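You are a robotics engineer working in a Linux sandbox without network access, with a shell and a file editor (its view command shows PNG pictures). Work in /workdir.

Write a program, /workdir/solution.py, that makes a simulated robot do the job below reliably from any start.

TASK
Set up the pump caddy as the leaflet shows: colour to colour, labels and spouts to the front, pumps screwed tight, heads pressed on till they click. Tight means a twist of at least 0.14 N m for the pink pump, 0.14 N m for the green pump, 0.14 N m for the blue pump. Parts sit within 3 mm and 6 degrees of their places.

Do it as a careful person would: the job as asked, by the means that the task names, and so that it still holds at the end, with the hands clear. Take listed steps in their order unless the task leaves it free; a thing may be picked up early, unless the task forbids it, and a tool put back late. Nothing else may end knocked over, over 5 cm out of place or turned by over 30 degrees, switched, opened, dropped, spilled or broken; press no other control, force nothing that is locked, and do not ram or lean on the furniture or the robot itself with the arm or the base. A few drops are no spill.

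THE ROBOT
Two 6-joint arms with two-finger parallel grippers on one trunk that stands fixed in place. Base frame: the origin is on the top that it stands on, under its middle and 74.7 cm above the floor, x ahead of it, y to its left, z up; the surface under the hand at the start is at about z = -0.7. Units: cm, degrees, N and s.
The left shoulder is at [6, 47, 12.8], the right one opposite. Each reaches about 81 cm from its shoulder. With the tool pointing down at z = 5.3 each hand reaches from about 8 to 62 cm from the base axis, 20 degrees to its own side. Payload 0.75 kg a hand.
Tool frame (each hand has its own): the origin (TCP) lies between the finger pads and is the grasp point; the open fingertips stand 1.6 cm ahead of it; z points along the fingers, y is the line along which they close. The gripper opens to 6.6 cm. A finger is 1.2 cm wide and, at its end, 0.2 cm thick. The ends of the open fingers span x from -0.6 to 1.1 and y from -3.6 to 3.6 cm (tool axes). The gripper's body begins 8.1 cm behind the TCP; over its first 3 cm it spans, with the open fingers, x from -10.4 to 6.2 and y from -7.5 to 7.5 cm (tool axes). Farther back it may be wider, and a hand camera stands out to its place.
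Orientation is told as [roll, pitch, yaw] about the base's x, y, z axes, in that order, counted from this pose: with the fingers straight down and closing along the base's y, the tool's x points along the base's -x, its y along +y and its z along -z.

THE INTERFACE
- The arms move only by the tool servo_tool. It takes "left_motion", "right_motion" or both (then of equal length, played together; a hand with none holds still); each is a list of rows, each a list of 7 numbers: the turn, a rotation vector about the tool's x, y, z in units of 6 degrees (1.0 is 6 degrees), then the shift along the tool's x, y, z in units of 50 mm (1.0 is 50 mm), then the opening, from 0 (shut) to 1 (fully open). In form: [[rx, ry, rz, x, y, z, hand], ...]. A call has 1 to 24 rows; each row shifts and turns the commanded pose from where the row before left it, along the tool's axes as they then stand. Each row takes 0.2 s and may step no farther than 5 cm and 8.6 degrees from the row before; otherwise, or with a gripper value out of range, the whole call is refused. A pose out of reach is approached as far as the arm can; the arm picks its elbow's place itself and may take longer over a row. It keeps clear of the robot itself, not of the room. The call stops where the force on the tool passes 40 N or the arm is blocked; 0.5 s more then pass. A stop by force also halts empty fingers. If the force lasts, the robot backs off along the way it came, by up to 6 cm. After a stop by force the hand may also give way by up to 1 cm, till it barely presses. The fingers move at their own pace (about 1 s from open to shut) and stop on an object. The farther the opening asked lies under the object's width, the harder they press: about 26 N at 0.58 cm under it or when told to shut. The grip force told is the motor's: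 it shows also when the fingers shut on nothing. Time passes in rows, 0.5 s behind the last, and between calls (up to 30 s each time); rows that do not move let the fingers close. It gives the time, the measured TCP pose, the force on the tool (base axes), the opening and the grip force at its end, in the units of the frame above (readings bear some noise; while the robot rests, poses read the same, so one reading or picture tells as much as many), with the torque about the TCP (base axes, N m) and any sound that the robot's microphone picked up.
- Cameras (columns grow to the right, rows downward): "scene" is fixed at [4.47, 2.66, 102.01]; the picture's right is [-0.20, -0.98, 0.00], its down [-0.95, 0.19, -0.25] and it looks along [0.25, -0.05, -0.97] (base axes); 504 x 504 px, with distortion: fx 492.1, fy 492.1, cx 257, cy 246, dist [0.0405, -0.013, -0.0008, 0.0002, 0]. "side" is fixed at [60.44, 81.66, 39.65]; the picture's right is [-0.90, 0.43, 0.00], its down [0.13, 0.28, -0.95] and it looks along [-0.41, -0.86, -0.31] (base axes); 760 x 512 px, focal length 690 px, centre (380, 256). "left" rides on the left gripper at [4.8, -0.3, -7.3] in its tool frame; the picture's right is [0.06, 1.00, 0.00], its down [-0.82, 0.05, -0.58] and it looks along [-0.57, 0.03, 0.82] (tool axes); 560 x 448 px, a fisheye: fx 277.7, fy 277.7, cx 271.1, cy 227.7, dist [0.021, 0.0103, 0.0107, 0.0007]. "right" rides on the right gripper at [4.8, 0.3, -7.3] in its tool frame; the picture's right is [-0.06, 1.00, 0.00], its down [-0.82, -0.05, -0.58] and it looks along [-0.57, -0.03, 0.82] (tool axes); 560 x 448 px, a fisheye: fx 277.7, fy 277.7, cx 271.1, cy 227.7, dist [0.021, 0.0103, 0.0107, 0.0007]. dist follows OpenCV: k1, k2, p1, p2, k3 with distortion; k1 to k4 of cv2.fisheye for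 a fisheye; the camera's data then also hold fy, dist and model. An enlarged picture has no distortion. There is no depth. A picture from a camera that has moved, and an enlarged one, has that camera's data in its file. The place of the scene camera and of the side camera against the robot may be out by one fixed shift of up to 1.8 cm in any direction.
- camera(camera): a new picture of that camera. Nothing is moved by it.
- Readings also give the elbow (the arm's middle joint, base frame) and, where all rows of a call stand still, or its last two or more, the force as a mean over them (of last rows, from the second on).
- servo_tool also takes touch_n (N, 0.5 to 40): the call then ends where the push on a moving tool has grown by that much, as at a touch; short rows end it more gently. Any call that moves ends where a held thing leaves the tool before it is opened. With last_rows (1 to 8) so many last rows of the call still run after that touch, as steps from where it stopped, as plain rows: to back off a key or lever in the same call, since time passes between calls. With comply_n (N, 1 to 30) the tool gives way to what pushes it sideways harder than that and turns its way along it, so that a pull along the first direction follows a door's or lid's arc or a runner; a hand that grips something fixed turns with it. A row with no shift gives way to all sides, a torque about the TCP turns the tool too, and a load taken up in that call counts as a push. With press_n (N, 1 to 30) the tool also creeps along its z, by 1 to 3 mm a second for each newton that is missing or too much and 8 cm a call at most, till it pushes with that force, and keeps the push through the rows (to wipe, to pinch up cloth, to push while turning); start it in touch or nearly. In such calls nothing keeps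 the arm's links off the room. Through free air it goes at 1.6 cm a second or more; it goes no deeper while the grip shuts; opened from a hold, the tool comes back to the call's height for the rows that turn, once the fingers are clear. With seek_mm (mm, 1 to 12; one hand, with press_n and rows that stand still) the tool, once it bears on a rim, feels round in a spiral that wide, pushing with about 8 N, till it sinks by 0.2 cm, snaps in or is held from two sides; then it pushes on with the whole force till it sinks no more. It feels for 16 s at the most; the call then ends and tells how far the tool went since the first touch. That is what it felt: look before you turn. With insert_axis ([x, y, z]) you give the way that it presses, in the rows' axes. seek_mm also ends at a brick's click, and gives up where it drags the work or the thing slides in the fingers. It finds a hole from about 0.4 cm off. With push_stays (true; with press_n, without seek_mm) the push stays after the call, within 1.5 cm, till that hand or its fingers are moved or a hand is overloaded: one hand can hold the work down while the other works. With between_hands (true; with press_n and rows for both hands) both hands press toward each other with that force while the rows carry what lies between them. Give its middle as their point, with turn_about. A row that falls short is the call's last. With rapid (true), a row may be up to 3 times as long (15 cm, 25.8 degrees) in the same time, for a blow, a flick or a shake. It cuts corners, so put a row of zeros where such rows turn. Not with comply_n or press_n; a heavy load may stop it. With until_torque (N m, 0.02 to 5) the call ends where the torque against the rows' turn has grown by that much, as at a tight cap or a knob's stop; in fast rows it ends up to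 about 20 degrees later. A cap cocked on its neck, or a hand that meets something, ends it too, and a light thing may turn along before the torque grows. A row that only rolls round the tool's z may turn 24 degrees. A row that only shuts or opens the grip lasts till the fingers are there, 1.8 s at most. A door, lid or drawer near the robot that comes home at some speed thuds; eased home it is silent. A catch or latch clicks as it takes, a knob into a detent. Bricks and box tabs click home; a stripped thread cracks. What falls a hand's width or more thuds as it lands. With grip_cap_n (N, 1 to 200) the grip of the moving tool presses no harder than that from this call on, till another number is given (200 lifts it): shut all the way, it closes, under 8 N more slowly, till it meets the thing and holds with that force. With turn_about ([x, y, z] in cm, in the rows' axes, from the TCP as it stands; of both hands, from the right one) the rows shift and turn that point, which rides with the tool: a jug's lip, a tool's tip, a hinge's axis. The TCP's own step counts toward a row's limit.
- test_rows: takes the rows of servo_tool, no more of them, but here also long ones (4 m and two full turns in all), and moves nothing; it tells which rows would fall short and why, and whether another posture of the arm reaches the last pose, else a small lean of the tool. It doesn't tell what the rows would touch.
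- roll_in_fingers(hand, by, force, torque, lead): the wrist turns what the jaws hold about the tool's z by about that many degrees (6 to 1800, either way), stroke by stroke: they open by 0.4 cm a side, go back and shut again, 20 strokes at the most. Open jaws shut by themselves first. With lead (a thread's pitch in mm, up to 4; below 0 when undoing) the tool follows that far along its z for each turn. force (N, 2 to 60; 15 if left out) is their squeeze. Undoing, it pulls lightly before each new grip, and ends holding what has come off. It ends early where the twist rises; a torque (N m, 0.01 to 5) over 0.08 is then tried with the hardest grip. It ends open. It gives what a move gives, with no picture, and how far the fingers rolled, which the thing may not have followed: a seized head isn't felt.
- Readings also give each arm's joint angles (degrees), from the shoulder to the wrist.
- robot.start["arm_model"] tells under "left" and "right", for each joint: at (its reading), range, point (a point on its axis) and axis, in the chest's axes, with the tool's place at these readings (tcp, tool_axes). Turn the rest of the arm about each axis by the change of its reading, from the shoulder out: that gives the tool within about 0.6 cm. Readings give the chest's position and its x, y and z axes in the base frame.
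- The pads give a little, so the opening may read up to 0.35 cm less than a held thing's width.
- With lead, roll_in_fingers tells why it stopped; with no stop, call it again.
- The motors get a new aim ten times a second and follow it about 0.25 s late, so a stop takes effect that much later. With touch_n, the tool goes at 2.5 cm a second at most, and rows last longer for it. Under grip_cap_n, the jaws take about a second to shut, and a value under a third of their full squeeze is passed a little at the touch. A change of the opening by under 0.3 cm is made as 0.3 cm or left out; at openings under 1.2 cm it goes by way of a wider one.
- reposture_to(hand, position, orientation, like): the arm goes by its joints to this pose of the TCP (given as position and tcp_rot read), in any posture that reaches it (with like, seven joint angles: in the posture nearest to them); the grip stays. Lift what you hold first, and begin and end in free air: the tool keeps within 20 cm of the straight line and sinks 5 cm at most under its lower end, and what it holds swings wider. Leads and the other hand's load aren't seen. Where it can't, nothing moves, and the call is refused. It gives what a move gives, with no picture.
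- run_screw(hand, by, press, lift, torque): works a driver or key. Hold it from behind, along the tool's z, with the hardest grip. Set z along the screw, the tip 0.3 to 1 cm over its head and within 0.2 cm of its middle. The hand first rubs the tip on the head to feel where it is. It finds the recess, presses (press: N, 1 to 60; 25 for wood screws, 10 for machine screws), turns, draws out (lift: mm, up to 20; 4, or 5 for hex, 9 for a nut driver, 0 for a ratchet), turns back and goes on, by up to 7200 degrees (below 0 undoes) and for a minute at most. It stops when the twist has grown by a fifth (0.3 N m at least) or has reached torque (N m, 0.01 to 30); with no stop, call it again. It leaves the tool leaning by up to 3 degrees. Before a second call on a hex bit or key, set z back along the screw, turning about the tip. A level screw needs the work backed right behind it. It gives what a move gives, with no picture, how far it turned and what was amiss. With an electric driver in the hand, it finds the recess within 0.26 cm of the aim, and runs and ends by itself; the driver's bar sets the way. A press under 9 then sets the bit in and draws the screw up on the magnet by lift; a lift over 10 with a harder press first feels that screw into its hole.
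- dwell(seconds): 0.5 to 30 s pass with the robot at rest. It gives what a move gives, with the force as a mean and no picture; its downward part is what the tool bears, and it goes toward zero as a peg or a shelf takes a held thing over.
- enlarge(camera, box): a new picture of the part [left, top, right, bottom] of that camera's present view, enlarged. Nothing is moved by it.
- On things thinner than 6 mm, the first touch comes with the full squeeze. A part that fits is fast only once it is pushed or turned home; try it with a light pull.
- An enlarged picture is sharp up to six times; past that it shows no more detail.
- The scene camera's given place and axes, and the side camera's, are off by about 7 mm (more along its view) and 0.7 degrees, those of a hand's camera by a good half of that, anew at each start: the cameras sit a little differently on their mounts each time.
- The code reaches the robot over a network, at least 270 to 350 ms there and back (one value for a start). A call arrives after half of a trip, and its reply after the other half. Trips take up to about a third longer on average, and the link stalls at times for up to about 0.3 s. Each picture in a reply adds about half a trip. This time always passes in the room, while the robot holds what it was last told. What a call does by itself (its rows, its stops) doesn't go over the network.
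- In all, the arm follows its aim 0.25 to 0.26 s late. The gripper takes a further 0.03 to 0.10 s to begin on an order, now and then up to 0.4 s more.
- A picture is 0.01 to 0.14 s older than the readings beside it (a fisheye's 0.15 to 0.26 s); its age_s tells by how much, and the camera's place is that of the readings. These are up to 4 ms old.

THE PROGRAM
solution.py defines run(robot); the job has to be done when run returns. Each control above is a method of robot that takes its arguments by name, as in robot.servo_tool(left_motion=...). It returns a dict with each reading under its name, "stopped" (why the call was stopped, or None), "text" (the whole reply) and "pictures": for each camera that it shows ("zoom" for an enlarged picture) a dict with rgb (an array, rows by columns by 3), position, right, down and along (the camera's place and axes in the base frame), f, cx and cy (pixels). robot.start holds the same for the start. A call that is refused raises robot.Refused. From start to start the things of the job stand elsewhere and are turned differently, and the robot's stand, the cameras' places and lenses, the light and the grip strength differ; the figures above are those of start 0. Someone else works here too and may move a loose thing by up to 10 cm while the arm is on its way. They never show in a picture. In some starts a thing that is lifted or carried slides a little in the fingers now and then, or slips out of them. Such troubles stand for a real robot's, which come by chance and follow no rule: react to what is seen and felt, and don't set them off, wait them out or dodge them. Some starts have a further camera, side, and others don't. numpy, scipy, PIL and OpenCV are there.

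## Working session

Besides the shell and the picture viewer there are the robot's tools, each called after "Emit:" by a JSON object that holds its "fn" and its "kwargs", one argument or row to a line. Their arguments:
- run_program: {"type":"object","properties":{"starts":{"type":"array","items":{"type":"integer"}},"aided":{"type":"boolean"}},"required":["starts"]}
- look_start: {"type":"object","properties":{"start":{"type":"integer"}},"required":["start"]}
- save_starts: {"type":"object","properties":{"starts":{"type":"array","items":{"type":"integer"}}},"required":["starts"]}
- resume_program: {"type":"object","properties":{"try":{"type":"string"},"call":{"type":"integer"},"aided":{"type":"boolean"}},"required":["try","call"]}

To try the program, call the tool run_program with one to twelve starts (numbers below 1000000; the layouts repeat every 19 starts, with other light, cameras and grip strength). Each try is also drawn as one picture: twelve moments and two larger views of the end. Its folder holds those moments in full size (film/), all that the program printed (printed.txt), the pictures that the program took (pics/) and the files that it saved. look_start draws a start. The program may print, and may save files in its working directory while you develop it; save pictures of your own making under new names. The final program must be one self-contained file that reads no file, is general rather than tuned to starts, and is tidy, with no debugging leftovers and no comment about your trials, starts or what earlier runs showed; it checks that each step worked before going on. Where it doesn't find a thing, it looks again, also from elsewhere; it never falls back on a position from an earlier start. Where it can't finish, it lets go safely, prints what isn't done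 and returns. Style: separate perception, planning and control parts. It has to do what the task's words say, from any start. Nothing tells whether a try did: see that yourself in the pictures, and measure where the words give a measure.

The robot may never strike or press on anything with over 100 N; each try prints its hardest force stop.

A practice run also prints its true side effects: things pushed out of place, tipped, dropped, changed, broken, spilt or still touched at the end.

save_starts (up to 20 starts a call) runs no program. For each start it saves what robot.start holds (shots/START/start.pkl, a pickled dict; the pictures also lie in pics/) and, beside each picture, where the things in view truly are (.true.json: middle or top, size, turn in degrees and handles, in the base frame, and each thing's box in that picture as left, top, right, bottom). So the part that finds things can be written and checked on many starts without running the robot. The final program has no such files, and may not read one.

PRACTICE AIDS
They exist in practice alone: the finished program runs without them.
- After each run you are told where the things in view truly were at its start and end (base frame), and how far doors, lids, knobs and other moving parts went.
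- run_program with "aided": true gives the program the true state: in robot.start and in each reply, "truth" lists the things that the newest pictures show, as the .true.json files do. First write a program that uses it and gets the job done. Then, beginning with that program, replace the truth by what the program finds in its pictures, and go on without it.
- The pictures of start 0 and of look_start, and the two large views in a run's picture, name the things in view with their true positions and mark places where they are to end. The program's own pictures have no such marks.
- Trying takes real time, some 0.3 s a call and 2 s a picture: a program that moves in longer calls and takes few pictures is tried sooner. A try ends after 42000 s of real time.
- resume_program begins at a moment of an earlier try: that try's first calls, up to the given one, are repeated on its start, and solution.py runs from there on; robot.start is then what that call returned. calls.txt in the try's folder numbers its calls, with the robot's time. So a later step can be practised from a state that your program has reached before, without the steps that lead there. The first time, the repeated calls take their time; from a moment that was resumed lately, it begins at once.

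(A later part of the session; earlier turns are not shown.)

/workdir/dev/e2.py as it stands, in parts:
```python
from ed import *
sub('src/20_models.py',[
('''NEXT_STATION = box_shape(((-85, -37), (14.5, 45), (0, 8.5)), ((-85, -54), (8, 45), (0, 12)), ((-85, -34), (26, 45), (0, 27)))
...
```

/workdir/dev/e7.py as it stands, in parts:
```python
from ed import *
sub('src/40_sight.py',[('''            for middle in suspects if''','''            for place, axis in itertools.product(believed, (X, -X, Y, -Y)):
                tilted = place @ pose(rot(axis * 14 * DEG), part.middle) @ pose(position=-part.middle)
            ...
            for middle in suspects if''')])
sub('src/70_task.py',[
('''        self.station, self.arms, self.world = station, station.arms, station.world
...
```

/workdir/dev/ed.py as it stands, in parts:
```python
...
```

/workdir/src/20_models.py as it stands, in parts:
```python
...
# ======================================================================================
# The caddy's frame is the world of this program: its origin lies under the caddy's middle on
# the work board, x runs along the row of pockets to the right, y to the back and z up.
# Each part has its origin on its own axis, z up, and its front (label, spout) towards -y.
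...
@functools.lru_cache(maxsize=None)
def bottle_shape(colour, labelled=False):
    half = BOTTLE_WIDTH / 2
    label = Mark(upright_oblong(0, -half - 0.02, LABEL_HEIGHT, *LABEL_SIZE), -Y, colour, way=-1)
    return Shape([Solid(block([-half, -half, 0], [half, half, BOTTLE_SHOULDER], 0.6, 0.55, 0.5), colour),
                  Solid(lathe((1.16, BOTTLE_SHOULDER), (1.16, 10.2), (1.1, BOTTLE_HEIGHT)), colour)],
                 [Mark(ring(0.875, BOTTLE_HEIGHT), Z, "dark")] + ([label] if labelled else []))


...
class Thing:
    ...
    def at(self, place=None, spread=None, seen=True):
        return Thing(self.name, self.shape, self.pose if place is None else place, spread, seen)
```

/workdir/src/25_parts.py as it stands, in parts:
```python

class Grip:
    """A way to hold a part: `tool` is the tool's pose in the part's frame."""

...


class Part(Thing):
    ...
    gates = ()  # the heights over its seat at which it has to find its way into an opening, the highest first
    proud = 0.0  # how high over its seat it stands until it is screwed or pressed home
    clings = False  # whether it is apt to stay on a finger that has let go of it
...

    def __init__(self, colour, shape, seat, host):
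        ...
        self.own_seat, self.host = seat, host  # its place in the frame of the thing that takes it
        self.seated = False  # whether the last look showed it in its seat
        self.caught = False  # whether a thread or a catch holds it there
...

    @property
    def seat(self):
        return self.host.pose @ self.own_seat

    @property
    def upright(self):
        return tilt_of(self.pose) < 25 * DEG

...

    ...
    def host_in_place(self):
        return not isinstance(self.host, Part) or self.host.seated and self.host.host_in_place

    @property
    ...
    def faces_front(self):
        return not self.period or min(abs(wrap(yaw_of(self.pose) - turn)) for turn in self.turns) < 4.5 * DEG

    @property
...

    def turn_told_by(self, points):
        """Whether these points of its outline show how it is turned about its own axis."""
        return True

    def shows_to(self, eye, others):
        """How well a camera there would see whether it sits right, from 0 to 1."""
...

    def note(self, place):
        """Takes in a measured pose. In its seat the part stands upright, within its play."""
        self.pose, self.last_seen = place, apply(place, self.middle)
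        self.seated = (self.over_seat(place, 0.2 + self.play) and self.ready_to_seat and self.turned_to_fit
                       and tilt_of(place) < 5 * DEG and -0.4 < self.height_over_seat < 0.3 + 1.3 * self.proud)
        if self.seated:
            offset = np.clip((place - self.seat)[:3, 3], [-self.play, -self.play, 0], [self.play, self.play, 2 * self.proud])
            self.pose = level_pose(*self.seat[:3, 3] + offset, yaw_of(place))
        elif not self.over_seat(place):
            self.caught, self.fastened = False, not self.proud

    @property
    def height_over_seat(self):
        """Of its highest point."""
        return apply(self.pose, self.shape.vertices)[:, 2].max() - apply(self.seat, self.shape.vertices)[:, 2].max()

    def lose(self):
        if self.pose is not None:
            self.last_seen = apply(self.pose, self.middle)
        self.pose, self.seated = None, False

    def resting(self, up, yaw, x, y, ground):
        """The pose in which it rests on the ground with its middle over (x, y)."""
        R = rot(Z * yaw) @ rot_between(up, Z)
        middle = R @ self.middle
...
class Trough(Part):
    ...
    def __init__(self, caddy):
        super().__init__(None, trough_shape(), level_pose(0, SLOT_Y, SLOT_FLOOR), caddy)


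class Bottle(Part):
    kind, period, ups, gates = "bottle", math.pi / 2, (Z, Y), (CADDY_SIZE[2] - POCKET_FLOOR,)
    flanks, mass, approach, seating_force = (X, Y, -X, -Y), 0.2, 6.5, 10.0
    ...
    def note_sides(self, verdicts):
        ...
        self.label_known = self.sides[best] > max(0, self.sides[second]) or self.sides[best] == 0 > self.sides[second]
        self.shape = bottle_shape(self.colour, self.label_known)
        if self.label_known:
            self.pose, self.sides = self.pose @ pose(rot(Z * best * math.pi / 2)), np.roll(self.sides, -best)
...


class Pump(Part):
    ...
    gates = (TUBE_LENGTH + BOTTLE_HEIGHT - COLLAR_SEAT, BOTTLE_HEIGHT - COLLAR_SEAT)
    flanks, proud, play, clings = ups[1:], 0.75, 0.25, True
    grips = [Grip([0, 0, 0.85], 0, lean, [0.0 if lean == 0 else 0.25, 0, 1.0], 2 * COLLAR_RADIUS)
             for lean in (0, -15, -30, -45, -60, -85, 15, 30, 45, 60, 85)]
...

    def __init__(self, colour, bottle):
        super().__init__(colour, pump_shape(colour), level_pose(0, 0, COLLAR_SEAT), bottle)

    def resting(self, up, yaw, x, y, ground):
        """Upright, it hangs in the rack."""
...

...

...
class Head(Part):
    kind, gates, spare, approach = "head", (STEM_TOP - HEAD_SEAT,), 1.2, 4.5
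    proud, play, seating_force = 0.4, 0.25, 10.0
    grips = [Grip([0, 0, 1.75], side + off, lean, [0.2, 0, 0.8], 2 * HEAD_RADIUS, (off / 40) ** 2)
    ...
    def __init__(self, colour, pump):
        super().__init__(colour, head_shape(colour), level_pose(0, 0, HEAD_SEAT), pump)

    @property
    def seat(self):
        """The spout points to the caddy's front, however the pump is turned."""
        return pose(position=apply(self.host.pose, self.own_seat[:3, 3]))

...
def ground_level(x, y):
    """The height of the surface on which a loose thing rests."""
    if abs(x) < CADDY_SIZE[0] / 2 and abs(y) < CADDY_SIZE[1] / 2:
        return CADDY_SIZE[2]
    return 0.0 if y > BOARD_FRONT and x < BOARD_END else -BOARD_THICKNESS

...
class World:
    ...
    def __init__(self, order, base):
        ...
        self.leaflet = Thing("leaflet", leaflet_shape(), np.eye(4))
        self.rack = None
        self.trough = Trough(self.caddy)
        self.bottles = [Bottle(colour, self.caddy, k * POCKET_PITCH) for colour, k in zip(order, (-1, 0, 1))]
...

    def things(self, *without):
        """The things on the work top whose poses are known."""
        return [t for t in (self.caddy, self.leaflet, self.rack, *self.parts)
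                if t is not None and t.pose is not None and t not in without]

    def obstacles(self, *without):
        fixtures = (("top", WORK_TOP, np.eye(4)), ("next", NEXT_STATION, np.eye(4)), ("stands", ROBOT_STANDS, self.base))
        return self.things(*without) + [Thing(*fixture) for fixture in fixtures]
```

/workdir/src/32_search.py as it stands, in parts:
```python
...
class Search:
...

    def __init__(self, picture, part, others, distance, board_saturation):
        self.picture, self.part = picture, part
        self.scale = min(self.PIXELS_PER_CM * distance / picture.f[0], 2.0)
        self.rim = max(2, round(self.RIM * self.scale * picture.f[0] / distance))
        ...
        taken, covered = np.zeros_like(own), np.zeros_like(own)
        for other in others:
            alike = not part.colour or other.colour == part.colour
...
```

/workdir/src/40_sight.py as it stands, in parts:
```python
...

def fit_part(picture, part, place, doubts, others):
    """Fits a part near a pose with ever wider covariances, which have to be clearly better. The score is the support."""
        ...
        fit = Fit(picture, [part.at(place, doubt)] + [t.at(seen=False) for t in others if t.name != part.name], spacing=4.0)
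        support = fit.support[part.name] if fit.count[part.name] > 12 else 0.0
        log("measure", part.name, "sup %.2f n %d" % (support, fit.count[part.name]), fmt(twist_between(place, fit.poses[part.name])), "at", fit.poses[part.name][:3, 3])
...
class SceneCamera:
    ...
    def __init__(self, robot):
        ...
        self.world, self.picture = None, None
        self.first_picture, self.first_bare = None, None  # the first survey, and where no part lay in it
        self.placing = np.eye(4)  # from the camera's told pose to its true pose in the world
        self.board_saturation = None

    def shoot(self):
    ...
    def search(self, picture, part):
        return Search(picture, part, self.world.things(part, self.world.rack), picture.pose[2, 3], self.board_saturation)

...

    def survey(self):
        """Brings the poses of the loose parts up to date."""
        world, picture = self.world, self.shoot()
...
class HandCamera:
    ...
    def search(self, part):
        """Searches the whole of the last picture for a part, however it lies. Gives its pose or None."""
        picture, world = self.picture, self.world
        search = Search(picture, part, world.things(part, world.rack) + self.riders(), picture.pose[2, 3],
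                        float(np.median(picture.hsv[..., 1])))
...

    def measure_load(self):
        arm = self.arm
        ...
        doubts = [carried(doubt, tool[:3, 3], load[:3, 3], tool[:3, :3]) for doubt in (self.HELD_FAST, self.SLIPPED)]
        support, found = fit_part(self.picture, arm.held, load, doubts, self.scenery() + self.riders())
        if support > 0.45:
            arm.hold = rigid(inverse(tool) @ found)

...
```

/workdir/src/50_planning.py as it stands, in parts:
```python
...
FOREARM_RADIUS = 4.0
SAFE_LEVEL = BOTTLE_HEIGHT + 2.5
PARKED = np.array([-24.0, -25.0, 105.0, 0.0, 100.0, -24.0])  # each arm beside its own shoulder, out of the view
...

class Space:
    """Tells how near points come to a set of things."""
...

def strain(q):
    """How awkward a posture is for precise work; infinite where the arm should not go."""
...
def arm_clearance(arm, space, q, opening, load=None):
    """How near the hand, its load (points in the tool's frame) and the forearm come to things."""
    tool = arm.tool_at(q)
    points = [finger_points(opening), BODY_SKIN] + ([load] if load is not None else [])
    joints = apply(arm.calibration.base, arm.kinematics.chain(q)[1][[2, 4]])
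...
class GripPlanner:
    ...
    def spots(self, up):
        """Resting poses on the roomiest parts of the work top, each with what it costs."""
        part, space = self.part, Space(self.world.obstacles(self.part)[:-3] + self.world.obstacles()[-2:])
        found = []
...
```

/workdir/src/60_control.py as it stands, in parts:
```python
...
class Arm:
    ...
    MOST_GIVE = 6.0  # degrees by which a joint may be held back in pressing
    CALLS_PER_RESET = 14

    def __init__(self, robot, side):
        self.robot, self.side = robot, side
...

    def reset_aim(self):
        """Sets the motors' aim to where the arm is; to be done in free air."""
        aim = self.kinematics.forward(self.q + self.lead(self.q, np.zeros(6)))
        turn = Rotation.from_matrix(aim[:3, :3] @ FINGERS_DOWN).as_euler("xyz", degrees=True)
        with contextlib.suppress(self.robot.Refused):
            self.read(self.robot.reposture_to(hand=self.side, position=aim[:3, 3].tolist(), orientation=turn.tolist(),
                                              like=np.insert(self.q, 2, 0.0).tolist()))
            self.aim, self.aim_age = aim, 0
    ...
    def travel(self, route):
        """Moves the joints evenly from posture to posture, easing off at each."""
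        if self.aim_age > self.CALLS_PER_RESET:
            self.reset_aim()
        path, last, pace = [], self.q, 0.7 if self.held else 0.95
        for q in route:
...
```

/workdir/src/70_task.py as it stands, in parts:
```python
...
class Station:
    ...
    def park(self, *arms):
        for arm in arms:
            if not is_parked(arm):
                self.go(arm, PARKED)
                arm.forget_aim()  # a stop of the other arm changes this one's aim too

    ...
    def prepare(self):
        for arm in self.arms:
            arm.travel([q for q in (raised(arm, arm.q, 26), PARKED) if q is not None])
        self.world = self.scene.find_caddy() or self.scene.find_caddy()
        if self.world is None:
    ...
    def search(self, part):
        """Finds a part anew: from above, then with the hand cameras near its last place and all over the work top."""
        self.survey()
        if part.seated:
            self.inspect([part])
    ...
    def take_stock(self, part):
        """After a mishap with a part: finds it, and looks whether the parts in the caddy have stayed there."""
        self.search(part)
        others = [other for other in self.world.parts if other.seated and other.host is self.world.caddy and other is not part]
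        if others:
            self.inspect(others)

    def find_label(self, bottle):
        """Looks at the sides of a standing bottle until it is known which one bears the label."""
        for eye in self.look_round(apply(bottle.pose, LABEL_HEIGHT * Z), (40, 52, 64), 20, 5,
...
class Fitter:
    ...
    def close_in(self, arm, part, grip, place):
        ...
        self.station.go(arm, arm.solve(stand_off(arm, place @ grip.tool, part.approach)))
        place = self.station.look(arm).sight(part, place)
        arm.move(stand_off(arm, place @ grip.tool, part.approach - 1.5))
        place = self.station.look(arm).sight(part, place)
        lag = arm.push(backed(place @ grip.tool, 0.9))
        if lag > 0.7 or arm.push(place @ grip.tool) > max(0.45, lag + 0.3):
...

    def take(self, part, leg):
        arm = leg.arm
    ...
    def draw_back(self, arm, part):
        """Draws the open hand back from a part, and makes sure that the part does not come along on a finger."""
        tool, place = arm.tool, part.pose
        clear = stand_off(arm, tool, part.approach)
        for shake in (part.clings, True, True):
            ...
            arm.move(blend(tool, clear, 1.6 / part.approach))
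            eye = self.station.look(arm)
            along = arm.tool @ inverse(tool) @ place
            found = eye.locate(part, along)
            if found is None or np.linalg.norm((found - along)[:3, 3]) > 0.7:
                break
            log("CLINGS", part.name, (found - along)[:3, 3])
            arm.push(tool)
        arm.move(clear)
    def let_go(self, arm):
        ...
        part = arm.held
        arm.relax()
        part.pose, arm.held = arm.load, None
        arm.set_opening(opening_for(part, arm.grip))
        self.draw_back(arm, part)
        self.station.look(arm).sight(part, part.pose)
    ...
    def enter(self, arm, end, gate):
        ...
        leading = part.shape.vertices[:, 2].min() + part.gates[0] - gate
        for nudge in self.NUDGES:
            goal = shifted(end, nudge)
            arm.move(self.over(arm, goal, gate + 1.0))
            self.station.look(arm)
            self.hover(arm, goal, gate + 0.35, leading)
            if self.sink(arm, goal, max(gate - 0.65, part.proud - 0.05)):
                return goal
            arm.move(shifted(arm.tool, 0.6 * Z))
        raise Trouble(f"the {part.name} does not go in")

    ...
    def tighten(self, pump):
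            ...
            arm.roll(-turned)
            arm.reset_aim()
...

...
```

```bash
cd /workdir && python3 - <<'EOF'
import glob,re,collections,numpy as np
V=[];W=[]
for f in sorted(glob.glob('/workdir/runs/0[12][1267]_start*/log.txt')):
    if int(f.split('/')[3][:3])<16: continue
    for l in open(f):
        m=re.search(r'\[(\d+) \d+\] fix \w+ sup ([\d.]+) n (\d+)',l)
        if m and float(m[2])>0 and int(m[3])/float(m[2])>60:
            (W if '193' in f and int(m[1])>1250 else V).append(float(m[2]))
            if float(m[2])<.55 and '193' not in f: print(f.split('/')[3],l[:45])
print(np.histogram(V,np.arange(0,1.05,.1))[0],np.histogram(W,np.arange(0,1.05,.1))[0])
EOF
grep -n "ground_level\|in_work_area" src/*
```

```text
016_start0 [213 409] fix left sup 0.52 n 59 [-0.01 -0.01
016_start0 [354 668] fix right sup 0.51 n 44 [-0.02 -0.0
016_start0 [364 688] fix right sup 0.49 n 42 [-0.03 -0.0
016_start0 [374 707] fix right sup 0.50 n 43 [-0.03 -0.0
016_start0 [388 731] fix right sup 0.51 n 46 [-0.02 -0.0
016_start0 [397 742] fix right sup 0.48 n 42 [-0.02 -0.0
016_start0 [564 1074] fix left sup 0.53 n 49 [-0.03  0.0
016_start13 [184 341] fix right sup 0.51 n 44 [-0.00 -0.0
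016_start13 [378 718] fix right sup 0.53 n 34 [-0.01 -0.0
016_start13 [388 737] fix right sup 0.50 n 33 [-0.02 -0.0
016_start13 [411 773] fix right sup 0.54 n 36 [ 0.00 -0.0
016_start17 [310 604] fix left sup 0.48 n 52 [ 0.01  0.01
016_start17 [312 606] fix left sup 0.43 n 45 [ 0.02 -0.00
016_start17 [346 672] fix left sup 0.52 n 37 [ 0.01 -0.01
016_start17 [360 695] fix left sup 0.44 n 31 [ 0.02 -0.00
016_start17 [404 770] fix right sup 0.54 n 37 [ 0.00 -0.0
016_start17 [437 836] fix right sup 0.54 n 35 [ 0.02 -0.0
016_start4 [261 526] fix right sup 0.52 n 45 [-0.02 -0.0
016_start4 [272 543] fix right sup 0.46 n 35 [-0.02 -0.0
016_start4 [281 557] fix right sup 0.51 n 48 [-0.01 -0.0
016_start4 [317 618] fix right sup 0.49 n 39 [-0.00 -0.0
016_start4 [319 620] fix right sup 0.50 n 40 [-0.00 -0.0
016_start4 [328 642] fix right sup 0.45 n 36 [-0.00 -0.0
016_start4 [336 659] fix right sup 0.41 n 33 [-0.02 -0.0
016_start4 [345 679] fix right sup 0.43 n 34 [-0.02 -0.0
016_start4 [357 702] fix right sup 0.42 n 33 [-0.02 -0.0
016_start4 [368 717] fix right sup 0.43 n 34 [-0.02 -0.0
017_start39 [148 334] fix right sup 0.54 n 33 [-0.08 -0.0
017_start41 [389 716] fix right sup 0.51 n 40 [-0.01  0.0
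017_start41 [399 736] fix right sup 0.52 n 41 [-0.01 -0.0
017_start41 [408 757] fix right sup 0.52 n 41 [-0.02 -0.0
017_start41 [429 788] fix right sup 0.53 n 43 [-0.02 -0.0
017_start42 [394 754] fix right sup 0.52 n 42 [-0.01 -0.0
017_start42 [396 756] fix right sup 0.49 n 39 [ 0.00 -0.0
017_start42 [416 797] fix right sup 0.53 n 41 [-0.02 -0.0
017_start43 [243 478] fix left sup 0.53 n 36 [-0.01 -0.04
017_start43 [417 793] fix right sup 0.50 n 43 [-0.01 -0.0
017_start43 [419 795] fix right sup 0.45 n 34 [-0.00  0.0
017_start43 [431 818] fix right sup 0.51 n 35 [ 0.01 -0.0
017_start43 [440 836] fix right sup 0.53 n 37 [ 0.00 -0.0
017_start43 [449 857] fix right sup 0.54 n 37 [ 0.00 -0.0
017_start43 [463 880] fix right sup 0.48 n 33 [-0.01 -0.0
017_start43 [474 894] fix right sup 0.51 n 35 [ 0.00 -0.0
017_start45 [227 440] fix left sup 0.50 n 34 [ 0.01 -0.01
017_start45 [237 460] fix left sup 0.51 n 36 [ 0.01 -0.03
017_start45 [246 480] fix left sup 0.47 n 33 [ 0.01 -0.02
017_start45 [267 512] fix left sup 0.46 n 33 [ 0.01 -0.02
017_start47 [232 439] fix right sup 0.49 n 31 [-0.01 -0.0
017_start47 [349 662] fix right sup 0.52 n 53 [ 0.01 -0.0
017_start47 [360 686] fix right sup 0.52 n 53 [ 0.02  0.0
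017_start47 [372 706] fix right sup 0.49 n 49 [ 0.01 -0.0
017_start47 [381 717] fix right sup 0.45 n 46 [-0.02 -0.0
017_start47 [409 770] fix right sup 0.45 n 29 [ 0.00 -0.0
017_start47 [411 772] fix right sup 0.44 n 29 [ 0.00 -0.0
017_start48 [372 718] fix right sup 0.48 n 43 [ 0.03  0.0
017_start48 [378 727] fix right sup 0.53 n 48 [ 0.01  0.0
017_start48 [480 916] fix right sup 0.53 n 63 [-0.02  0.0
017_start48 [516 971] fix right sup 0.52 n 62 [-0.02  0.0
017_start48 [552 1027] fix right sup 0.50 n 59 [-0.01 -0.
017_start48 [564 1044] fix right sup 0.50 n 60 [-0.01  0.
017_start50 [363 711] fix right sup 0.54 n 38 [-0.02  0.0
017_start50 [407 788] fix right sup 0.49 n 41 [-0.02  0.0
017_start50 [409 791] fix right sup 0.51 n 41 [-0.02 -0.0
017_start50 [420 815] fix right sup 0.47 n 38 [-0.04 -0.0
017_start50 [429 836] fix right sup 0.46 n 38 [-0.04 -0.0
017_start50 [440 860] fix right sup 0.48 n 41 [-0.03 -0.0
017_start50 [451 879] fix right sup 0.43 n 36 [-0.04 -0.0
017_start50 [461 892] fix right sup 0.46 n 39 [-0.04 -0.0
017_start52 [210 411] fix left sup 0.54 n 40 [-0.02 -0.01
017_start52 [220 432] fix left sup 0.42 n 29 [-0.04 -0.04
017_start52 [230 453] fix left sup 0.43 n 30 [-0.04 -0.04
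017_start52 [241 474] fix left sup 0.42 n 28 [-0.06 -0.04
017_start52 [252 495] fix left sup 0.48 n 32 [-0.06 -0.03
017_start52 [261 506] fix left sup 0.48 n 33 [-0.07 -0.04
017_start53 [446 823] fix right sup 0.48 n 29 [ 0.01 -0.0
021_start103 [306 616] fix right sup 0.51 n 33 [-0.01 -0.0
021_start103 [488 948] fix right sup 0.47 n 38 [-0.01  0.0
021_start103 [490 951] fix right sup 0.48 n 39 [-0.01  0.0
021_start103 [501 976] fix right sup 0.48 n 40 [-0.02  0.0
021_start103 [511 995] fix right sup 0.47 n 39 [-0.02  0.0
021_start103 [522 1016] fix right sup 0.48 n 39 [-0.03 -0.
021_start103 [534 1036] fix right sup 0.46 n 39 [-0.02 -0.
021_start103 [541 1044] fix right sup 0.50 n 42 [-0.03  0.
021_start103 [545 1049] fix right sup 0.49 n 40 [-0.02  0.
021_start113 [248 501] fix right sup 0.46 n 45 [ 0.02 -0.0
021_start95 [134 300] fix left sup 0.45 n 118 [-0.01 -0.0
021_start95 [136 302] fix left sup 0.37 n 102 [ 0.02 -0.0
021_start95 [150 330] fix left sup 0.47 n 98 [-0.01 -0.05
021_start95 [152 334] fix left sup 0.36 n 86 [ 0.01 -0.05
021_start95 [154 336] fix left sup 0.40 n 107 [ 0.01 -0.0
021_start95 [165 360] fix left sup 0.47 n 96 [ 0.00 -0.05
021_start95 [172 376] fix left sup 0.44 n 96 [-0.01 -0.04
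021_start95 [179 393] fix left sup 0.45 n 96 [ 0.00 -0.03
021_start95 [188 413] fix left sup 0.45 n 97 [-0.00 -0.04
021_start95 [195 430] fix left sup 0.47 n 101 [-0.01 -0.0
021_start97 [84 171] fix right sup 0.51 n 65 [-0.02 -0.03
021_start97 [93 199] fix left sup 0.42 n 131 [-0.02 -0.05
021_start97 [95 202] fix left sup 0.43 n 134 [-0.04 -0.05
021_start97 [107 222] fix right sup 0.53 n 155 [ 0.02  0.
021_start97 [109 226] fix right sup 0.43 n 114 [ 0.02 -0.
021_start97 [111 236] fix right sup 0.41 n 123 [ 0.04  0.
021_start97 [113 238] fix right sup 0.40 n 123 [ 0.02  0.
021_start97 [124 256] fix right sup 0.54 n 158 [ 0.01  0.
021_start97 [144 309] fix right sup 0.53 n 123 [ 0.00 -0.
021_start97 [153 338] fix right sup 0.52 n 157 [ 0.01 -0.
021_start97 [173 401] fix right sup 0.45 n 118 [-0.00 -0.
021_start97 [709 1415] fix right sup 0.51 n 36 [ 0.00 -0.
021_start97 [718 1434] fix right sup 0.51 n 37 [ 0.00 -0.
021_start97 [740 1476] fix right sup 0.53 n 37 [ 0.01 -0.
022_start190 [349 670] fix right sup 0.52 n 45 [ 0.01 -0.0
022_start190 [366 708] fix right sup 0.53 n 47 [ 0.01 -0.0
022_start190 [378 730] fix right sup 0.52 n 46 [-0.02 -0.0
022_start190 [390 745] fix right sup 0.52 n 45 [ 0.01 -0.0
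022_start190 [429 814] fix right sup 0.48 n 40 [ 0.00 -0.0
022_start190 [439 835] fix right sup 0.44 n 37 [-0.01 -0.0
022_start190 [448 854] fix right sup 0.42 n 35 [ 0.00 -0.0
022_start190 [457 875] fix right sup 0.44 n 37 [ 0.01 -0.0
022_start190 [468 894] fix right sup 0.46 n 39 [ 0.00 -0.0
022_start190 [478 907] fix right sup 0.45 n 38 [ 0.01 -0.0
022_start190 [482 912] fix right sup 0.47 n 40 [ 0.00 -0.0
022_start191 [576 1147] fix right sup 0.51 n 40 [-0.02 -0.
022_start191 [586 1168] fix right sup 0.52 n 40 [-0.02 -0.
022_start191 [594 1188] fix right sup 0.51 n 39 [-0.03 -0.
022_start191 [605 1209] fix right sup 0.49 n 37 [-0.02 -0.
022_start191 [619 1225] fix right sup 0.52 n 41 [-0.03 -0.
022_start194 [226 422] fix left sup 0.43 n 28 [-0.01 -0.00
022_start194 [265 489] fix left sup 0.48 n 32 [-0.00  0.00
022_start195 [356 661] fix left sup 0.50 n 43 [ 0.02 -0.00
022_start195 [367 684] fix left sup 0.43 n 33 [ 0.01 -0.00
022_start195 [375 701] fix left sup 0.47 n 38 [ 0.02  0.01
022_start195 [384 719] fix left sup 0.42 n 33 [ 0.02  0.01
022_start195 [397 742] fix left sup 0.50 n 33 [ 0.01  0.00
022_start195 [407 754] fix left sup 0.45 n 35 [ 0.01 -0.01
022_start195 [411 758] fix left sup 0.51 n 45 [ 0.01  0.01
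022_start195 [452 827] fix right sup 0.44 n 31 [ 0.02 -0.0
022_start195 [463 849] fix right sup 0.40 n 31 [ 0.01 -0.0
022_start195 [473 868] fix right sup 0.41 n 31 [ 0.03 -0.0
022_start195 [484 892] fix right sup 0.41 n 32 [ 0.02 -0.0
022_start195 [496 914] fix right sup 0.41 n 31 [ 0.02 -0.0
022_start195 [507 926] fix right sup 0.44 n 34 [ 0.01 -0.0
022_start195 [511 931] fix right sup 0.45 n 32 [-0.00  0.0
022_start195 [570 1051] fix left sup 0.53 n 41 [ 0.02 -0.0
022_start195 [572 1053] fix left sup 0.54 n 42 [ 0.01 -0.0
022_start195 [610 1117] fix left sup 0.54 n 47 [ 0.01 -0.0
022_start195 [612 1119] fix left sup 0.54 n 49 [ 0.02 -0.0
022_start195 [622 1133] fix left sup 0.53 n 50 [ 0.01 -0.0
022_start195 [624 1136] fix left sup 0.47 n 43 [ 0.01 -0.0
022_start198 [412 801] fix right sup 0.54 n 33 [-0.01  0.0
022_start198 [422 824] fix right sup 0.52 n 32 [-0.01 -0.0
022_start199 [227 423] fix right sup 0.47 n 31 [-0.02 -0.0
022_start199 [311 581] fix right sup 0.48 n 40 [ 0.01  0.0
022_start199 [339 627] fix right sup 0.48 n 37 [-0.03  0.0
022_start199 [349 647] fix right sup 0.51 n 40 [-0.02  0.0
022_start199 [362 671] fix right sup 0.49 n 39 [-0.02  0.0
022_start199 [376 694] fix right sup 0.48 n 37 [-0.02  0.0
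022_start199 [384 703] fix right sup 0.49 n 41 [-0.03  0.0
022_start199 [388 708] fix right sup 0.53 n 43 [-0.01  0.0
022_start199 [422 767] fix right sup 0.54 n 38 [-0.01 -0.0
022_start199 [424 769] fix right sup 0.53 n 38 [-0.02 -0.0
022_start199 [434 791] fix right sup 0.48 n 32 [-0.04 -0.0
022_start199 [471 861] fix right sup 0.52 n 35 [-0.05 -0.0
022_start199 [475 865] fix right sup 0.54 n 36 [-0.04 -0.0
022_start204 [336 609] fix right sup 0.54 n 35 [ 0.01 -0.0
022_start204 [426 763] fix right sup 0.49 n 41 [-0.01 -0.0
022_start204 [428 766] fix right sup 0.45 n 36 [-0.01 -0.0
022_start204 [441 790] fix right sup 0.40 n 32 [-0.02 -0.0
022_start204 [453 814] fix right sup 0.39 n 31 [-0.03 -0.0
022_start204 [465 836] fix right sup 0.45 n 35 [-0.02 -0.0
022_start204 [475 853] fix right sup 0.40 n 32 [-0.05  0.0
022_start204 [485 865] fix right sup 0.40 n 32 [-0.02 -0.0
022_start204 [489 869] fix right sup 0.42 n 32 [-0.01 -0.0
022_start204 [551 994] fix left sup 0.53 n 36 [ 0.02 -0.01
022_start204 [566 1016] fix left sup 0.54 n 40 [ 0.01  0.0
022_start204 [581 1049] fix right sup 0.41 n 28 [-0.00 -0.
022_start204 [593 1066] fix right sup 0.53 n 34 [ 0.01 -0.
022_start208 [339 634] fix right sup 0.54 n 45 [ 0.02  0.0
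022_start208 [436 806] fix right sup 0.50 n 33 [-0.00  0.0
022_start208 [446 829] fix right sup 0.45 n 30 [-0.02 -0.0
022_start208 [454 848] fix right sup 0.47 n 32 [-0.03 -0.0
022_start208 [464 868] fix right sup 0.46 n 33 [-0.03 -0.0
022_start208 [475 888] fix right sup 0.39 n 27 [-0.02 -0.0
022_start208 [485 900] fix right sup 0.42 n 30 [-0.02 -0.0
022_start208 [489 904] fix right sup 0.47 n 30 [-0.01  0.0
[  1  22   7  11 115 241 261 313 903 739] [10 25  2  0  1  0  0  0  0  0]
src/25_parts.py:234:def ground_level(x, y):
src/25_parts.py:241:def in_work_area(x, y):
src/32_search.py:132:            if len(pixels) < (1.0 if part.colour else 3.0) * (self.rim / self.RIM) ** 2 or not in_work_area(x, y - 6):
src/32_search.py:134:            tried = self.trials(centre, up, ground_level(x, y), np.minimum(np.ptp(pixels, axis=0) // 2 + 2, 60))
src/32_search.py:135:            fitting = [match for match in tried if match.score > 0.3 and in_work_area(*apply(match.place, part.middle)[:2])]
src/32_search.py:142:        pixel, ground = self.picture.project(middle), ground_level(*middle[:2])
src/50_planning.py:215:            for yaw in np.arange(0, part.FULL_TURN, 30 * DEG) if ground_level(x, y) <= 0 else ():
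src/50_planning.py:216:                place = part.resting(up, yaw, x, y, ground_level(x, y))
```

```bash
cd /workdir/dev && cat > e8.py <<'EOF'
from ed import *
# ---- Space moves to the models
s=open('/workdir/src/50_planning.py').read(); i=s.index('class Space:'); j=s.index('def strain(q)'); space=s[i:j]
open('/workdir/src/50_planning.py','w').write(s[:i]+s[j:])
sub('src/25_parts.py',[('class Grip:',space+'class Grip:'),
('''    proud = 0.0  #''','''    lead_in = 0.65  # how far it is lowered past a gate to tell that it is in
    proud = 0.0  #'''),
('''        self.seated = False  # whether the last''','''        self.guest = None  # the part that it takes in turn
        self.seated = False  # whether the last'''),
('''    @property
    def upright(self):''','''    @property
    def hosts(self):
        """The things that bear it, from its own host down to the caddy."""
        return [self.host] + (self.host.hosts if isinstance(self.host, Part) else [])

    @property
    def upright(self):'''),
('''        return not isinstance(self.host, Part) or self.host.seated and self.host.host_in_place
''','''        return all(host.seated for host in self.hosts[:-1])
'''),
('''        return not self.period or min(abs(wrap(yaw_of(self.pose) - turn)) for turn in self.turns) < 4.5 * DEG
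''','''        yaw = yaw_of(inverse(self.seat) @ self.pose)
        return not self.period or min(abs(wrap(yaw - turn)) for turn in self.turns) < 4.5 * DEG
'''),
('''    def turn_told_by(self, points):
        """Whether these''','''    def steady(self, place):
        """Whether it can stay in this pose without leaning on something."""
        return True

    def turn_told_by(self, points):
        """Whether these'''),
('''level_pose(0, SLOT_Y, SLOT_FLOOR), caddy)
''','''level_pose(0, SLOT_Y, SLOT_FLOOR), caddy)

    def steady(self, place):
        return abs(place[2, :3]).max() > math.cos(16 * DEG)
'''),
('''    def lose(self):
        super().lose()
        self.forget_label()

    def forget_label(self):
        self.label_known, self.shape = False, bottle_shape(self.colour)
        self.sides = np.zeros(4)  # for each side, from the front round to the right: above 0 a label, below 0 plain
''','''    def note(self, place):
        super().note(place)
        self.reshape()

    def lose(self):
        super().lose()
        self.forget_label()

    def reshape(self):
        """Out of its seat, its shape includes the parts that are fast on it."""
        fast = [] if self.seated or self.guest is None else [self.guest.caught, self.guest.guest.caught]
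        self.shape = bottle_shape(self.colour, self.label_known, sum(fast))

    def forget_label(self):
        self.label_known = False
        self.sides = np.zeros(4)  # for each side, from the front round to the right: above 0 a label, below 0 plain
        self.reshape()
'''),
('''        self.shape = bottle_shape(self.colour, self.label_known)
''',''),
('''    flanks, proud, play, clings = ups[1:], 0.75, 0.25, True
    grips = [Grip([0, 0, 0.85], 0, lean, [0.0 if lean == 0 else 0.25, 0, 1.0], 2 * COLLAR_RADIUS)''',
'''    flanks, lead_in, proud, play, clings = ups[1:], 0.52, 0.75, 0.25, True
    grips = [Grip([0, 0, 1.15 if lean else 1.0], 0, lean, [0.25 if lean else 0.0, 0, 1.0], 2 * COLLAR_RADIUS)'''),
('''level_pose(0, 0, COLLAR_SEAT), bottle)
''','''level_pose(0, 0, COLLAR_SEAT), bottle)
        bottle.guest = self
'''),
('''    proud, play, seating_force = 0.4, 0.25, 10.0''','''    lead_in, proud, play, seating_force = 0.47, 0.4, 0.25, 10.0'''),
('''level_pose(0, 0, HEAD_SEAT), pump)
''','''level_pose(0, 0, HEAD_SEAT), pump)
        pump.guest = self
'''),
('''        return pose(position=apply(self.host.pose, self.own_seat[:3, 3]))''','''        return pose(self.hosts[-1].pose[:3, :3], apply(self.host.pose, self.own_seat[:3, 3]))'''),
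('''    """The height of the surface on which a loose thing rests."""
    if abs(x) < CADDY_SIZE[0] / 2 and abs(y) < CADDY_SIZE[1] / 2:
        return CADDY_SIZE[2]
''','''    """The height of the work top."""
'''),
('''    def things(self, *without):
        """The things on the work top whose poses are known."""
        return [t for t in (self.caddy, self.leaflet, self.rack, *self.parts)
                if t is not None and t.pose is not None and t not in without]

    def obstacles(self, *without):
        fixtures = (("top", WORK_TOP, np.eye(4)), ("next", NEXT_STATION, np.eye(4)), ("stands", ROBOT_STANDS, self.base))
        return self.things(*without) + [Thing(*fixture) for fixture in fixtures]
''','''    def move_caddy(self, place):
        for part in [part for part in self.parts if part.over_seat(part.pose)]:
            part.pose = place @ inverse(self.caddy.pose) @ part.pose
            part.last_seen = apply(part.pose, part.middle)
        self.caddy.pose = place

    def things(self, *without):
        """The things on the work top whose poses are known; a bottle out of its seat stands for what is fast on it."""
        parts = [part for part in self.parts if part.pose is not None and (part.host_in_place or not part.caught)]
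        return [t for t in (self.caddy, self.leaflet, self.rack, *parts) if t is not None and t not in without]

    def obstacles(self, *without):
        fixtures = [self.top, Thing("next", NEXT_STATION, np.eye(4)), Thing("stands", ROBOT_STANDS, self.base)]
        return self.things(*without) + [t for t in fixtures if t not in without]

    def surface(self, x, y):
        """The height of the caddy or else of the work top."""
        on_caddy = np.all(abs(apply(inverse(self.caddy.pose), [x, y, 0])) < CADDY_SIZE / 2)
        return CADDY_SIZE[2] if on_caddy else ground_level(x, y)

    def bears(self, part, place):
        """Whether a part can rest in a pose: not sunk into the work top, and steady on it or leaning on something."""
        points = apply(place, part.shape.skin)
        lowest, grounds = points[:, 2].min(), [ground_level(x, y) for x, y, _ in points]
        if lowest < min(grounds) - 0.5:
            return False
        return lowest < max(grounds) + 0.6 and part.steady(place) or Space(self.obstacles(part, self.top)).clearance(points) < 0.5
'''),
('''        self.rack = None
''','''        self.top = Thing("top", WORK_TOP, np.eye(4))
        self.rack = None
''')])
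sub('src/20_models.py',[
('''# The caddy's frame is the world of this program: its origin lies under the caddy's middle on
# the work board, x runs along''','''# The caddy as it first stands gives the world's frame: the origin lies under its middle on
# the work board, x runs along'''),
('''def bottle_shape(colour, labelled=False):
    half = BOTTLE_WIDTH / 2
''','''def bottle_shape(colour, labelled=False, topped=0):
    """`topped` is 1 with its pump on, 2 with the head too."""
    half = BOTTLE_WIDTH / 2
    toppings = [(pump_shape(colour), COLLAR_SEAT), (head_shape(colour), COLLAR_SEAT + HEAD_SEAT)][:topped]
'''),
('''(1.1, BOTTLE_HEIGHT)), colour)],
                 [Mark(ring(0.875, BOTTLE_HEIGHT), Z, "dark")] + ([label] if labelled else []))''',
'''(1.1, BOTTLE_HEIGHT)), colour),
                  *[Solid(s.vertices + Z * z, s.edge) for shape, z in toppings for s in shape.solids if s.middle[2] > 0]],
                 ([] if topped else [Mark(ring(0.875, BOTTLE_HEIGHT), Z, "dark")]) + ([label] if labelled else []))''')])
sub('src/32_search.py',[
('''    def __init__(self, picture, part, others, distance, board_saturation):
        self.picture, self.part = picture, part
''','''    def __init__(self, picture, part, world, board_saturation, riders=()):
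        self.picture, self.part, self.world = picture, part, world
        distance = picture.pose[2, 3]
'''),
('for other in others:','for other in (*world.things(part, world.rack), *riders):'),
('up, ground_level(x, y), np.minimum','up, self.world.surface(x, y), np.minimum'),
('''        pixel, ground = self.picture.project(middle), ground_level(*middle[:2])
        tried = [match for up in self.part.all_ups for level in {ground, min(ground, 0.0)}
''','''        pixel, levels = self.picture.project(middle), {self.world.surface(*middle[:2]), ground_level(*middle[:2])}
        tried = [match for up in self.part.all_ups for level in levels
''')])
sub('src/50_planning.py',[
('Space(self.world.obstacles(self.part)[:-3] + self.world.obstacles()[-2:])','Space(self.world.obstacles(self.part, self.world.top))'),
('if ground_level(x, y) <= 0 else ()','if self.world.surface(x, y) <= 0 else ()'),
('SAFE_LEVEL = BOTTLE_HEIGHT + 2.5','SAFE_LEVEL = COLLAR_SEAT + HEAD_SEAT + HEAD_HEIGHT + 2.5')])
sub('src/40_sight.py',[
('Search(picture, part, self.world.things(part, self.world.rack), picture.pose[2, 3], self.board_saturation)','Search(picture, part, self.world, self.board_saturation)'),
('''    def survey(self):
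        """Brings the poses of the loose parts up to date."""''','''    def follow_caddy(self):
        """Notes where the caddy stands, should it have been pushed."""
        world, caddy = self.world, self.world.caddy
        for place in [caddy.pose] + [place for place, _ in caddy_guesses(self.picture, world.base[:3, 3])[:3]]:
            contents = [part.at(place @ inverse(caddy.pose) @ part.pose) for part in world.parts if part.over_seat(part.pose)]
            doubts = [spread([shift, shift, 0.01], [0.01, 0.01, 4 * shift]) for shift in (0.2, 1.0)]
            support, found = fit_part(self.enlarge(apply(place, caddy.shape.vertices), 3), caddy, place, doubts, contents)
            if abs(apply(found, caddy.shape.vertices) - apply(caddy.pose, caddy.shape.vertices)).max() < 0.4 and support > 0.4:
                return
            if support > 0.6:
                world.move_caddy(found)
                return

    def survey(self):
        """Brings the poses of the loose things up to date."""'''),
('''self.first_bare
        parts = [p for p in (*world.bottles, *world.heads, *world.pumps, world.trough) if not p.over_seat(p.pose)]
        moved = [p for p in parts if not self.still_there(p)]''','''self.first_bare
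            self.follow_caddy()
        parts = (*world.bottles, *world.heads, *world.pumps, world.trough)
        moved = [part for part in parts if not (part.caught or part.over_seat(part.pose) or self.still_there(part))]'''),
('''        if support > 0.45:
            arm.hold''','''        if support > 0.62:
            arm.hold'''),
('''fit_part(self.picture, arm.held, load, doubts, self.scenery() + self.riders())''','''fit_part(self.picture, arm.held, load, doubts, self.scenery() + self.riders(), 36)'''),
('def fit_part(picture, part, place, doubts, others):','def fit_part(picture, part, place, doubts, others, least_points=12):'),
('fit.count[part.name] > 12','fit.count[part.name] > least_points'),
])
between('src/40_sight.py','''        picture, world = self.picture, self.world
        search = Search''','    def measure_load','''        search = Search(self.picture, part, self.world, float(np.median(self.picture.hsv[..., 1])), self.riders())
        believed = [] if part.pose is None else [part.pose]
        guesses = [match.place for match in search.candidates()[:3] if match.score > 0.4]
        suspects = [apply(place, part.middle) for place in believed + guesses[:1]]

        def level_fits():
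            for place in believed + guesses + ([part.seat] if part.colour and part.host_in_place else []):
                yield self.measure_at_rest(part, place)

        def askew_fits():
            for place, axis in itertools.product(believed, (X, -X, Y, -Y)):
                tilted = place @ pose(rot(axis * 14 * DEG), part.middle) @ pose(position=-part.middle)
                yield self.measure(part, tilted, [loose_spread(part, tilted, 0.8, 7)])
            for middle in suspects if suspects and np.ptp(suspects, axis=0).max() > 3 else suspects[-1:]:
                for _, place in search.askew(middle)[:10]:
                    yield self.measure(part, place, [loose_spread(part, place, 0.4, 6)])

        best = Match(self.LEAST_SUPPORT, None)
        for fits, lead in ((level_fits(), 0.04), (askew_fits(), 0.1)):
            for match in fits:
                if match.score > best.score + lead and self.world.bears(part, match.place):
                    best = match
                if best.score > 0.85:
                    return best.place
        return best.place

''')
s=open('/workdir/src/25_parts.py').read()
a='''    def turn_told_by(self, points):
        """Whether these points of its outline show how it is turned about its own axis."""
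        return True

'''
s=s.replace(a,'').replace('''spread, seen)

''','''spread, seen)

'''+a,1)
open('/workdir/src/25_parts.py','w').write(s)
sub('src/60_control.py',[
('''    def reset_aim(self):
        """Sets the motors' aim to where the arm is; to be done in free air."""
        aim = self.kinematics.forward(self.q + self.lead(self.q, np.zeros(6)))
''','''    def reposture(self, q):
        """Sets the motors' aim anew, to a posture nearby; to be done in free air."""
        aim = self.kinematics.forward(q + self.lead(q, np.zeros(6)))
'''),('np.insert(self.q, 2, 0.0)','np.insert(q, 2, 0.0)'),
('''        if self.aim_age > self.CALLS_PER_RESET:
            self.reset_aim()
''','''        if self.q[2] < self.STRETCHED < route[0][2]:  # led by rows, a straight elbow might fold the wrong way
            self.reposture(self.q + (route[0] - self.q) * min(1.0, (self.STRETCHED + 10 - self.q[2]) / (route[0] - self.q)[2]))
        elif self.aim_age > self.CALLS_PER_RESET:
            self.reposture(self.q)
'''),
('''    CALLS_PER_RESET = 14
''','''    CALLS_PER_RESET = 14
    STRETCHED = 24.0  # the elbow's reading below which the arm is all but straight
''')])
sub('src/70_task.py',[('arm.reset_aim()','arm.reposture(arm.q)'),
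('''            arm.travel([q for q in (raised(arm, arm.q, 26), PARKED) if q is not None])
''','''            arm.travel([PARKED])
'''),
('''        """Finds a part anew: from above, then with the hand cameras near its last place and all over the work top."""
        self.survey()
''','''        """Finds a part with the hand cameras: where it is thought to be, near its last place, all over the work top."""
'''),
('''        """After a mishap with a part: finds it, and looks whether the parts in the caddy have stayed there."""
        self.search(part)
''','''        """After a mishap with a part: looks whether the other things have stayed in their places, and finds it."""
        self.survey()
'''),
('''            self.inspect(others)
''','''            self.inspect(others)
        if part.host_in_place:
            self.search(part)
'''),
('''        self.station.look(arm)
        arm.move(shifted(arm.tool, Z * part.lift(place)))
''','''        self.station.look(arm)
        if not self.lift_off(arm, part.lift(place)):
            raise Trouble(f"the {part.name} holds on to its bottle")
'''),
('''    def take(self, part, leg):''','''    def came_along(self, arm, part, tool):
        """Looks whether a part has moved with the hand since the tool was in that pose."""
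        eye = self.station.look(arm)
        along = arm.tool @ inverse(tool) @ part.pose
        found = eye.locate(part, along)
        log("along?", part.name, None if found is None else (found - along)[:3, 3])
        return found is not None and np.linalg.norm((found - along)[:3, 3]) < 0.7

    def lift_off(self, arm, height):
        """Lifts the load, unless it lifts its bottle too. Tells whether it came free."""
        part, tool = arm.held, arm.tool
        if isinstance(part.host, Part) and part.over_seat(arm.load):
            arm.move(shifted(tool, 1.6 * Z))
            if self.came_along(arm, part.hosts[-2], tool):
                arm.push(tool)
                part.caught = True
                return False
        arm.move(shifted(tool, Z * height))
        return True

    def take(self, part, leg):'''),
('''        tool, place = arm.tool, part.pose
        clear =''','''        tool = arm.tool
        clear ='''),
('''            eye = self.station.look(arm)
            along = arm.tool @ inverse(tool) @ place
            found = eye.locate(part, along)
            if found is None or np.linalg.norm((found - along)[:3, 3]) > 0.7:
                break
            log("CLINGS", part.name, (found - along)[:3, 3])
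''','''            if not self.came_along(arm, part, tool):
                break
            log("CLINGS", part.name)
'''),
('''        for nudge in self.NUDGES:
            goal = shifted(end, nudge)
''','''        for tries, nudge in enumerate(self.NUDGES):
            if tries and not self.lift_off(arm, 1.0):
                return end
            goal = shifted(end, nudge)
'''),
('''            if self.sink(arm, goal, max(gate - 0.65, part.proud - 0.05)):
                return goal
            arm.move(shifted(arm.tool, 0.6 * Z))
''','''            if self.sink(arm, goal, gate - part.lead_in):
                return goal
'''),
('''                if part.over_seat(arm.load):
                    arm.move(shifted(arm.tool, Z * max(0.5, part.lift(arm.load) - (arm.load - part.seat)[2, 3])))
                self.set_down(arm, part.pose)
''','''                height = part.lift(arm.load) - (arm.load - part.seat)[2, 3] if part.over_seat(arm.load) else 0.0
                if height <= 0 or self.lift_off(arm, height):
                    self.set_down(arm, part.pose)
'''),
('''            if arm.grips_load:
                self.lower_to_rest(arm)
            part.pose, arm.held = arm.load, None
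            part.lose()
''','''            if arm.grips_load and not part.caught:
                self.lower_to_rest(arm)
            part.pose, arm.held = arm.load, None
            if not part.caught:
                part.lose()
'''),
('''        if not is_parked(arm):
            arm.set_opening(min''','''        if not is_parked(arm):
            arm.relax()
            arm.set_opening(min'''),
('''                    break
            arm.relax()

    def install''','''                    break

    def install'''),
])
EOF
python3 e8.py && python3 route_test.py 2 17 && cat > t33.py <<'EOF'
from rp import *
import os
# lowest point on the way to PARKED
zs=[]
for f in glob.glob('../shots/*/start.pkl')+glob.glob('../runs/02[12]*/log00.pkl')+glob.glob('../runs/017*/log00.pkl'):
    st=pickle.load(open(f,'rb')); st=st if isinstance(st,dict) else st[0][2]
    for side in SIDES:
        k=Kinematics(st,side); q=np.array(st[side+'_joint angles'])[k.JOINTS]
        P=np.array([k.forward(x)[:3,3] for x in np.linspace(q,PARKED,30)]); zs.append([P[0,2],P[:,2].min()-P[0,2],P[0,0],P[:,0].max(),P[P[:,0].argmax(),2],q[2]])
zs=np.array(zs); print(zs.min(0),zs.max(0),P[-1]); print(zs[np.argsort(-zs[:,3])[:4]])
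L,K=load('022_start193')
for c in (592,599,606,627):
    e=[e for e in K if e['call']==c][-1]; p=pic(L,e); T=things_of(L,e); b=Bottle('blue',Thing('caddy',None,np.eye(4)),7.2); b.shape=bottle_shape('blue',True)
    pl=shifted(next(t.pose for t in T if t.name=='blue bottle'),1.45*Z)
    m=fit_part(p,b,pl,[resting_spread(b,pl,k*.3,k*3)+spread(.1,.1) for k in (1,3)]+[loose_spread(b,pl,.45,6)],T); print(c,m.score,(m.place-pl)[:3,3])
EOF
python3 t33.py
```

```text
2 tt:R0/0.1[23^7] bb:L-30/1.2[223^10] gb:L-15/0.5[33^7] pb:L0/0.0[33^7] pp:R-15/0.4[223^14] gp:R0/0.2[33^14] bp:R0/0.1[33^14] ph:R-15/2.2[33^17] gh:R0/0.9[23^17] bh:R0/0.8[23^17] 10s
17 tt:R-15/0.6[23^7] bb:L-60/5.2>[224^10]R0/0.0[223^7] gb:L0/0.0[224^12] pb:L0/0.0[33^6] pp:R-30/1.3[223^14] gp:R-15/0.6[33^14] bp:R-15/0.3[33^14] ph:R-15/5.8>[34^5]L-30/0.9[223^17] gh:R-15/1.5[123^17] bh:R0/0.4[23^17] 27s
[20.34 -7.92 25.25 28.06 20.34 11.20] [  35.66    0.00   43.70   45.33   33.35  102.70] [ 26.34 -56.04  27.74]
[[ 22.16   0.00  35.29  45.33  29.33  17.00]
 [ 21.96   0.00  35.26  45.01  28.92  21.90]
 [ 22.84   0.00  29.03  44.07  30.74  11.20]
 [ 22.02   0.00  35.14  43.93  28.23  33.40]]Traceback (most recent call last):
  File "/workdir/dev/t33.py", line 15, in <module>
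    m=fit_part(p,b,pl,[resting_spread(b,pl,k*.3,k*3)+spread(.1,.1) for k in (1,3)]+[loose_spread(b,pl,.45,6)],T); print(c,m.score,(m.place-pl)[:3,3])
  File "/workdir/src/40_sight.py", line 28, in fit_part
    if not part.turn_told_by(fit.met[part.name]):
           ^^^^^^^^^^^^^^^^^
AttributeError: 'Bottle' object has no attribute 'turn_told_by'
```

```bash
cd /workdir/dev && grep -n "turn_told_by\|^class Thing\|^class Space\|^class Grip" ../src/* ; python3 - <<'EOF'
from ed import *
sub('src/20_models.py',[('''spread, seen)
''','''spread, seen)

    def turn_told_by(self, points):
        """Whether these points of its outline show how it is turned about its own axis."""
        return True
''')])
EOF
sed -i '3,11d' t33.py; python3 t33.py
```

```text
../src/20_models.py:214:class Thing:
../src/25_parts.py:3:class Space:
../src/25_parts.py:22:class Grip:
../src/25_parts.py:266:    def turn_told_by(self, points):
../src/40_sight.py:28:        if not part.turn_told_by(fit.met[part.name]):
../src/50_planning.py:144:class GripPlanner:Traceback (most recent call last):
  File "/workdir/dev/t33.py", line 4, in <module>
    e=[e for e in K if e['call']==c][-1]; p=pic(L,e); T=things_of(L,e); b=Bottle('blue',Thing('caddy',None,np.eye(4)),7.2); b.shape=bottle_shape('blue',True)
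                  ^
NameError: name 'K' is not defined
```

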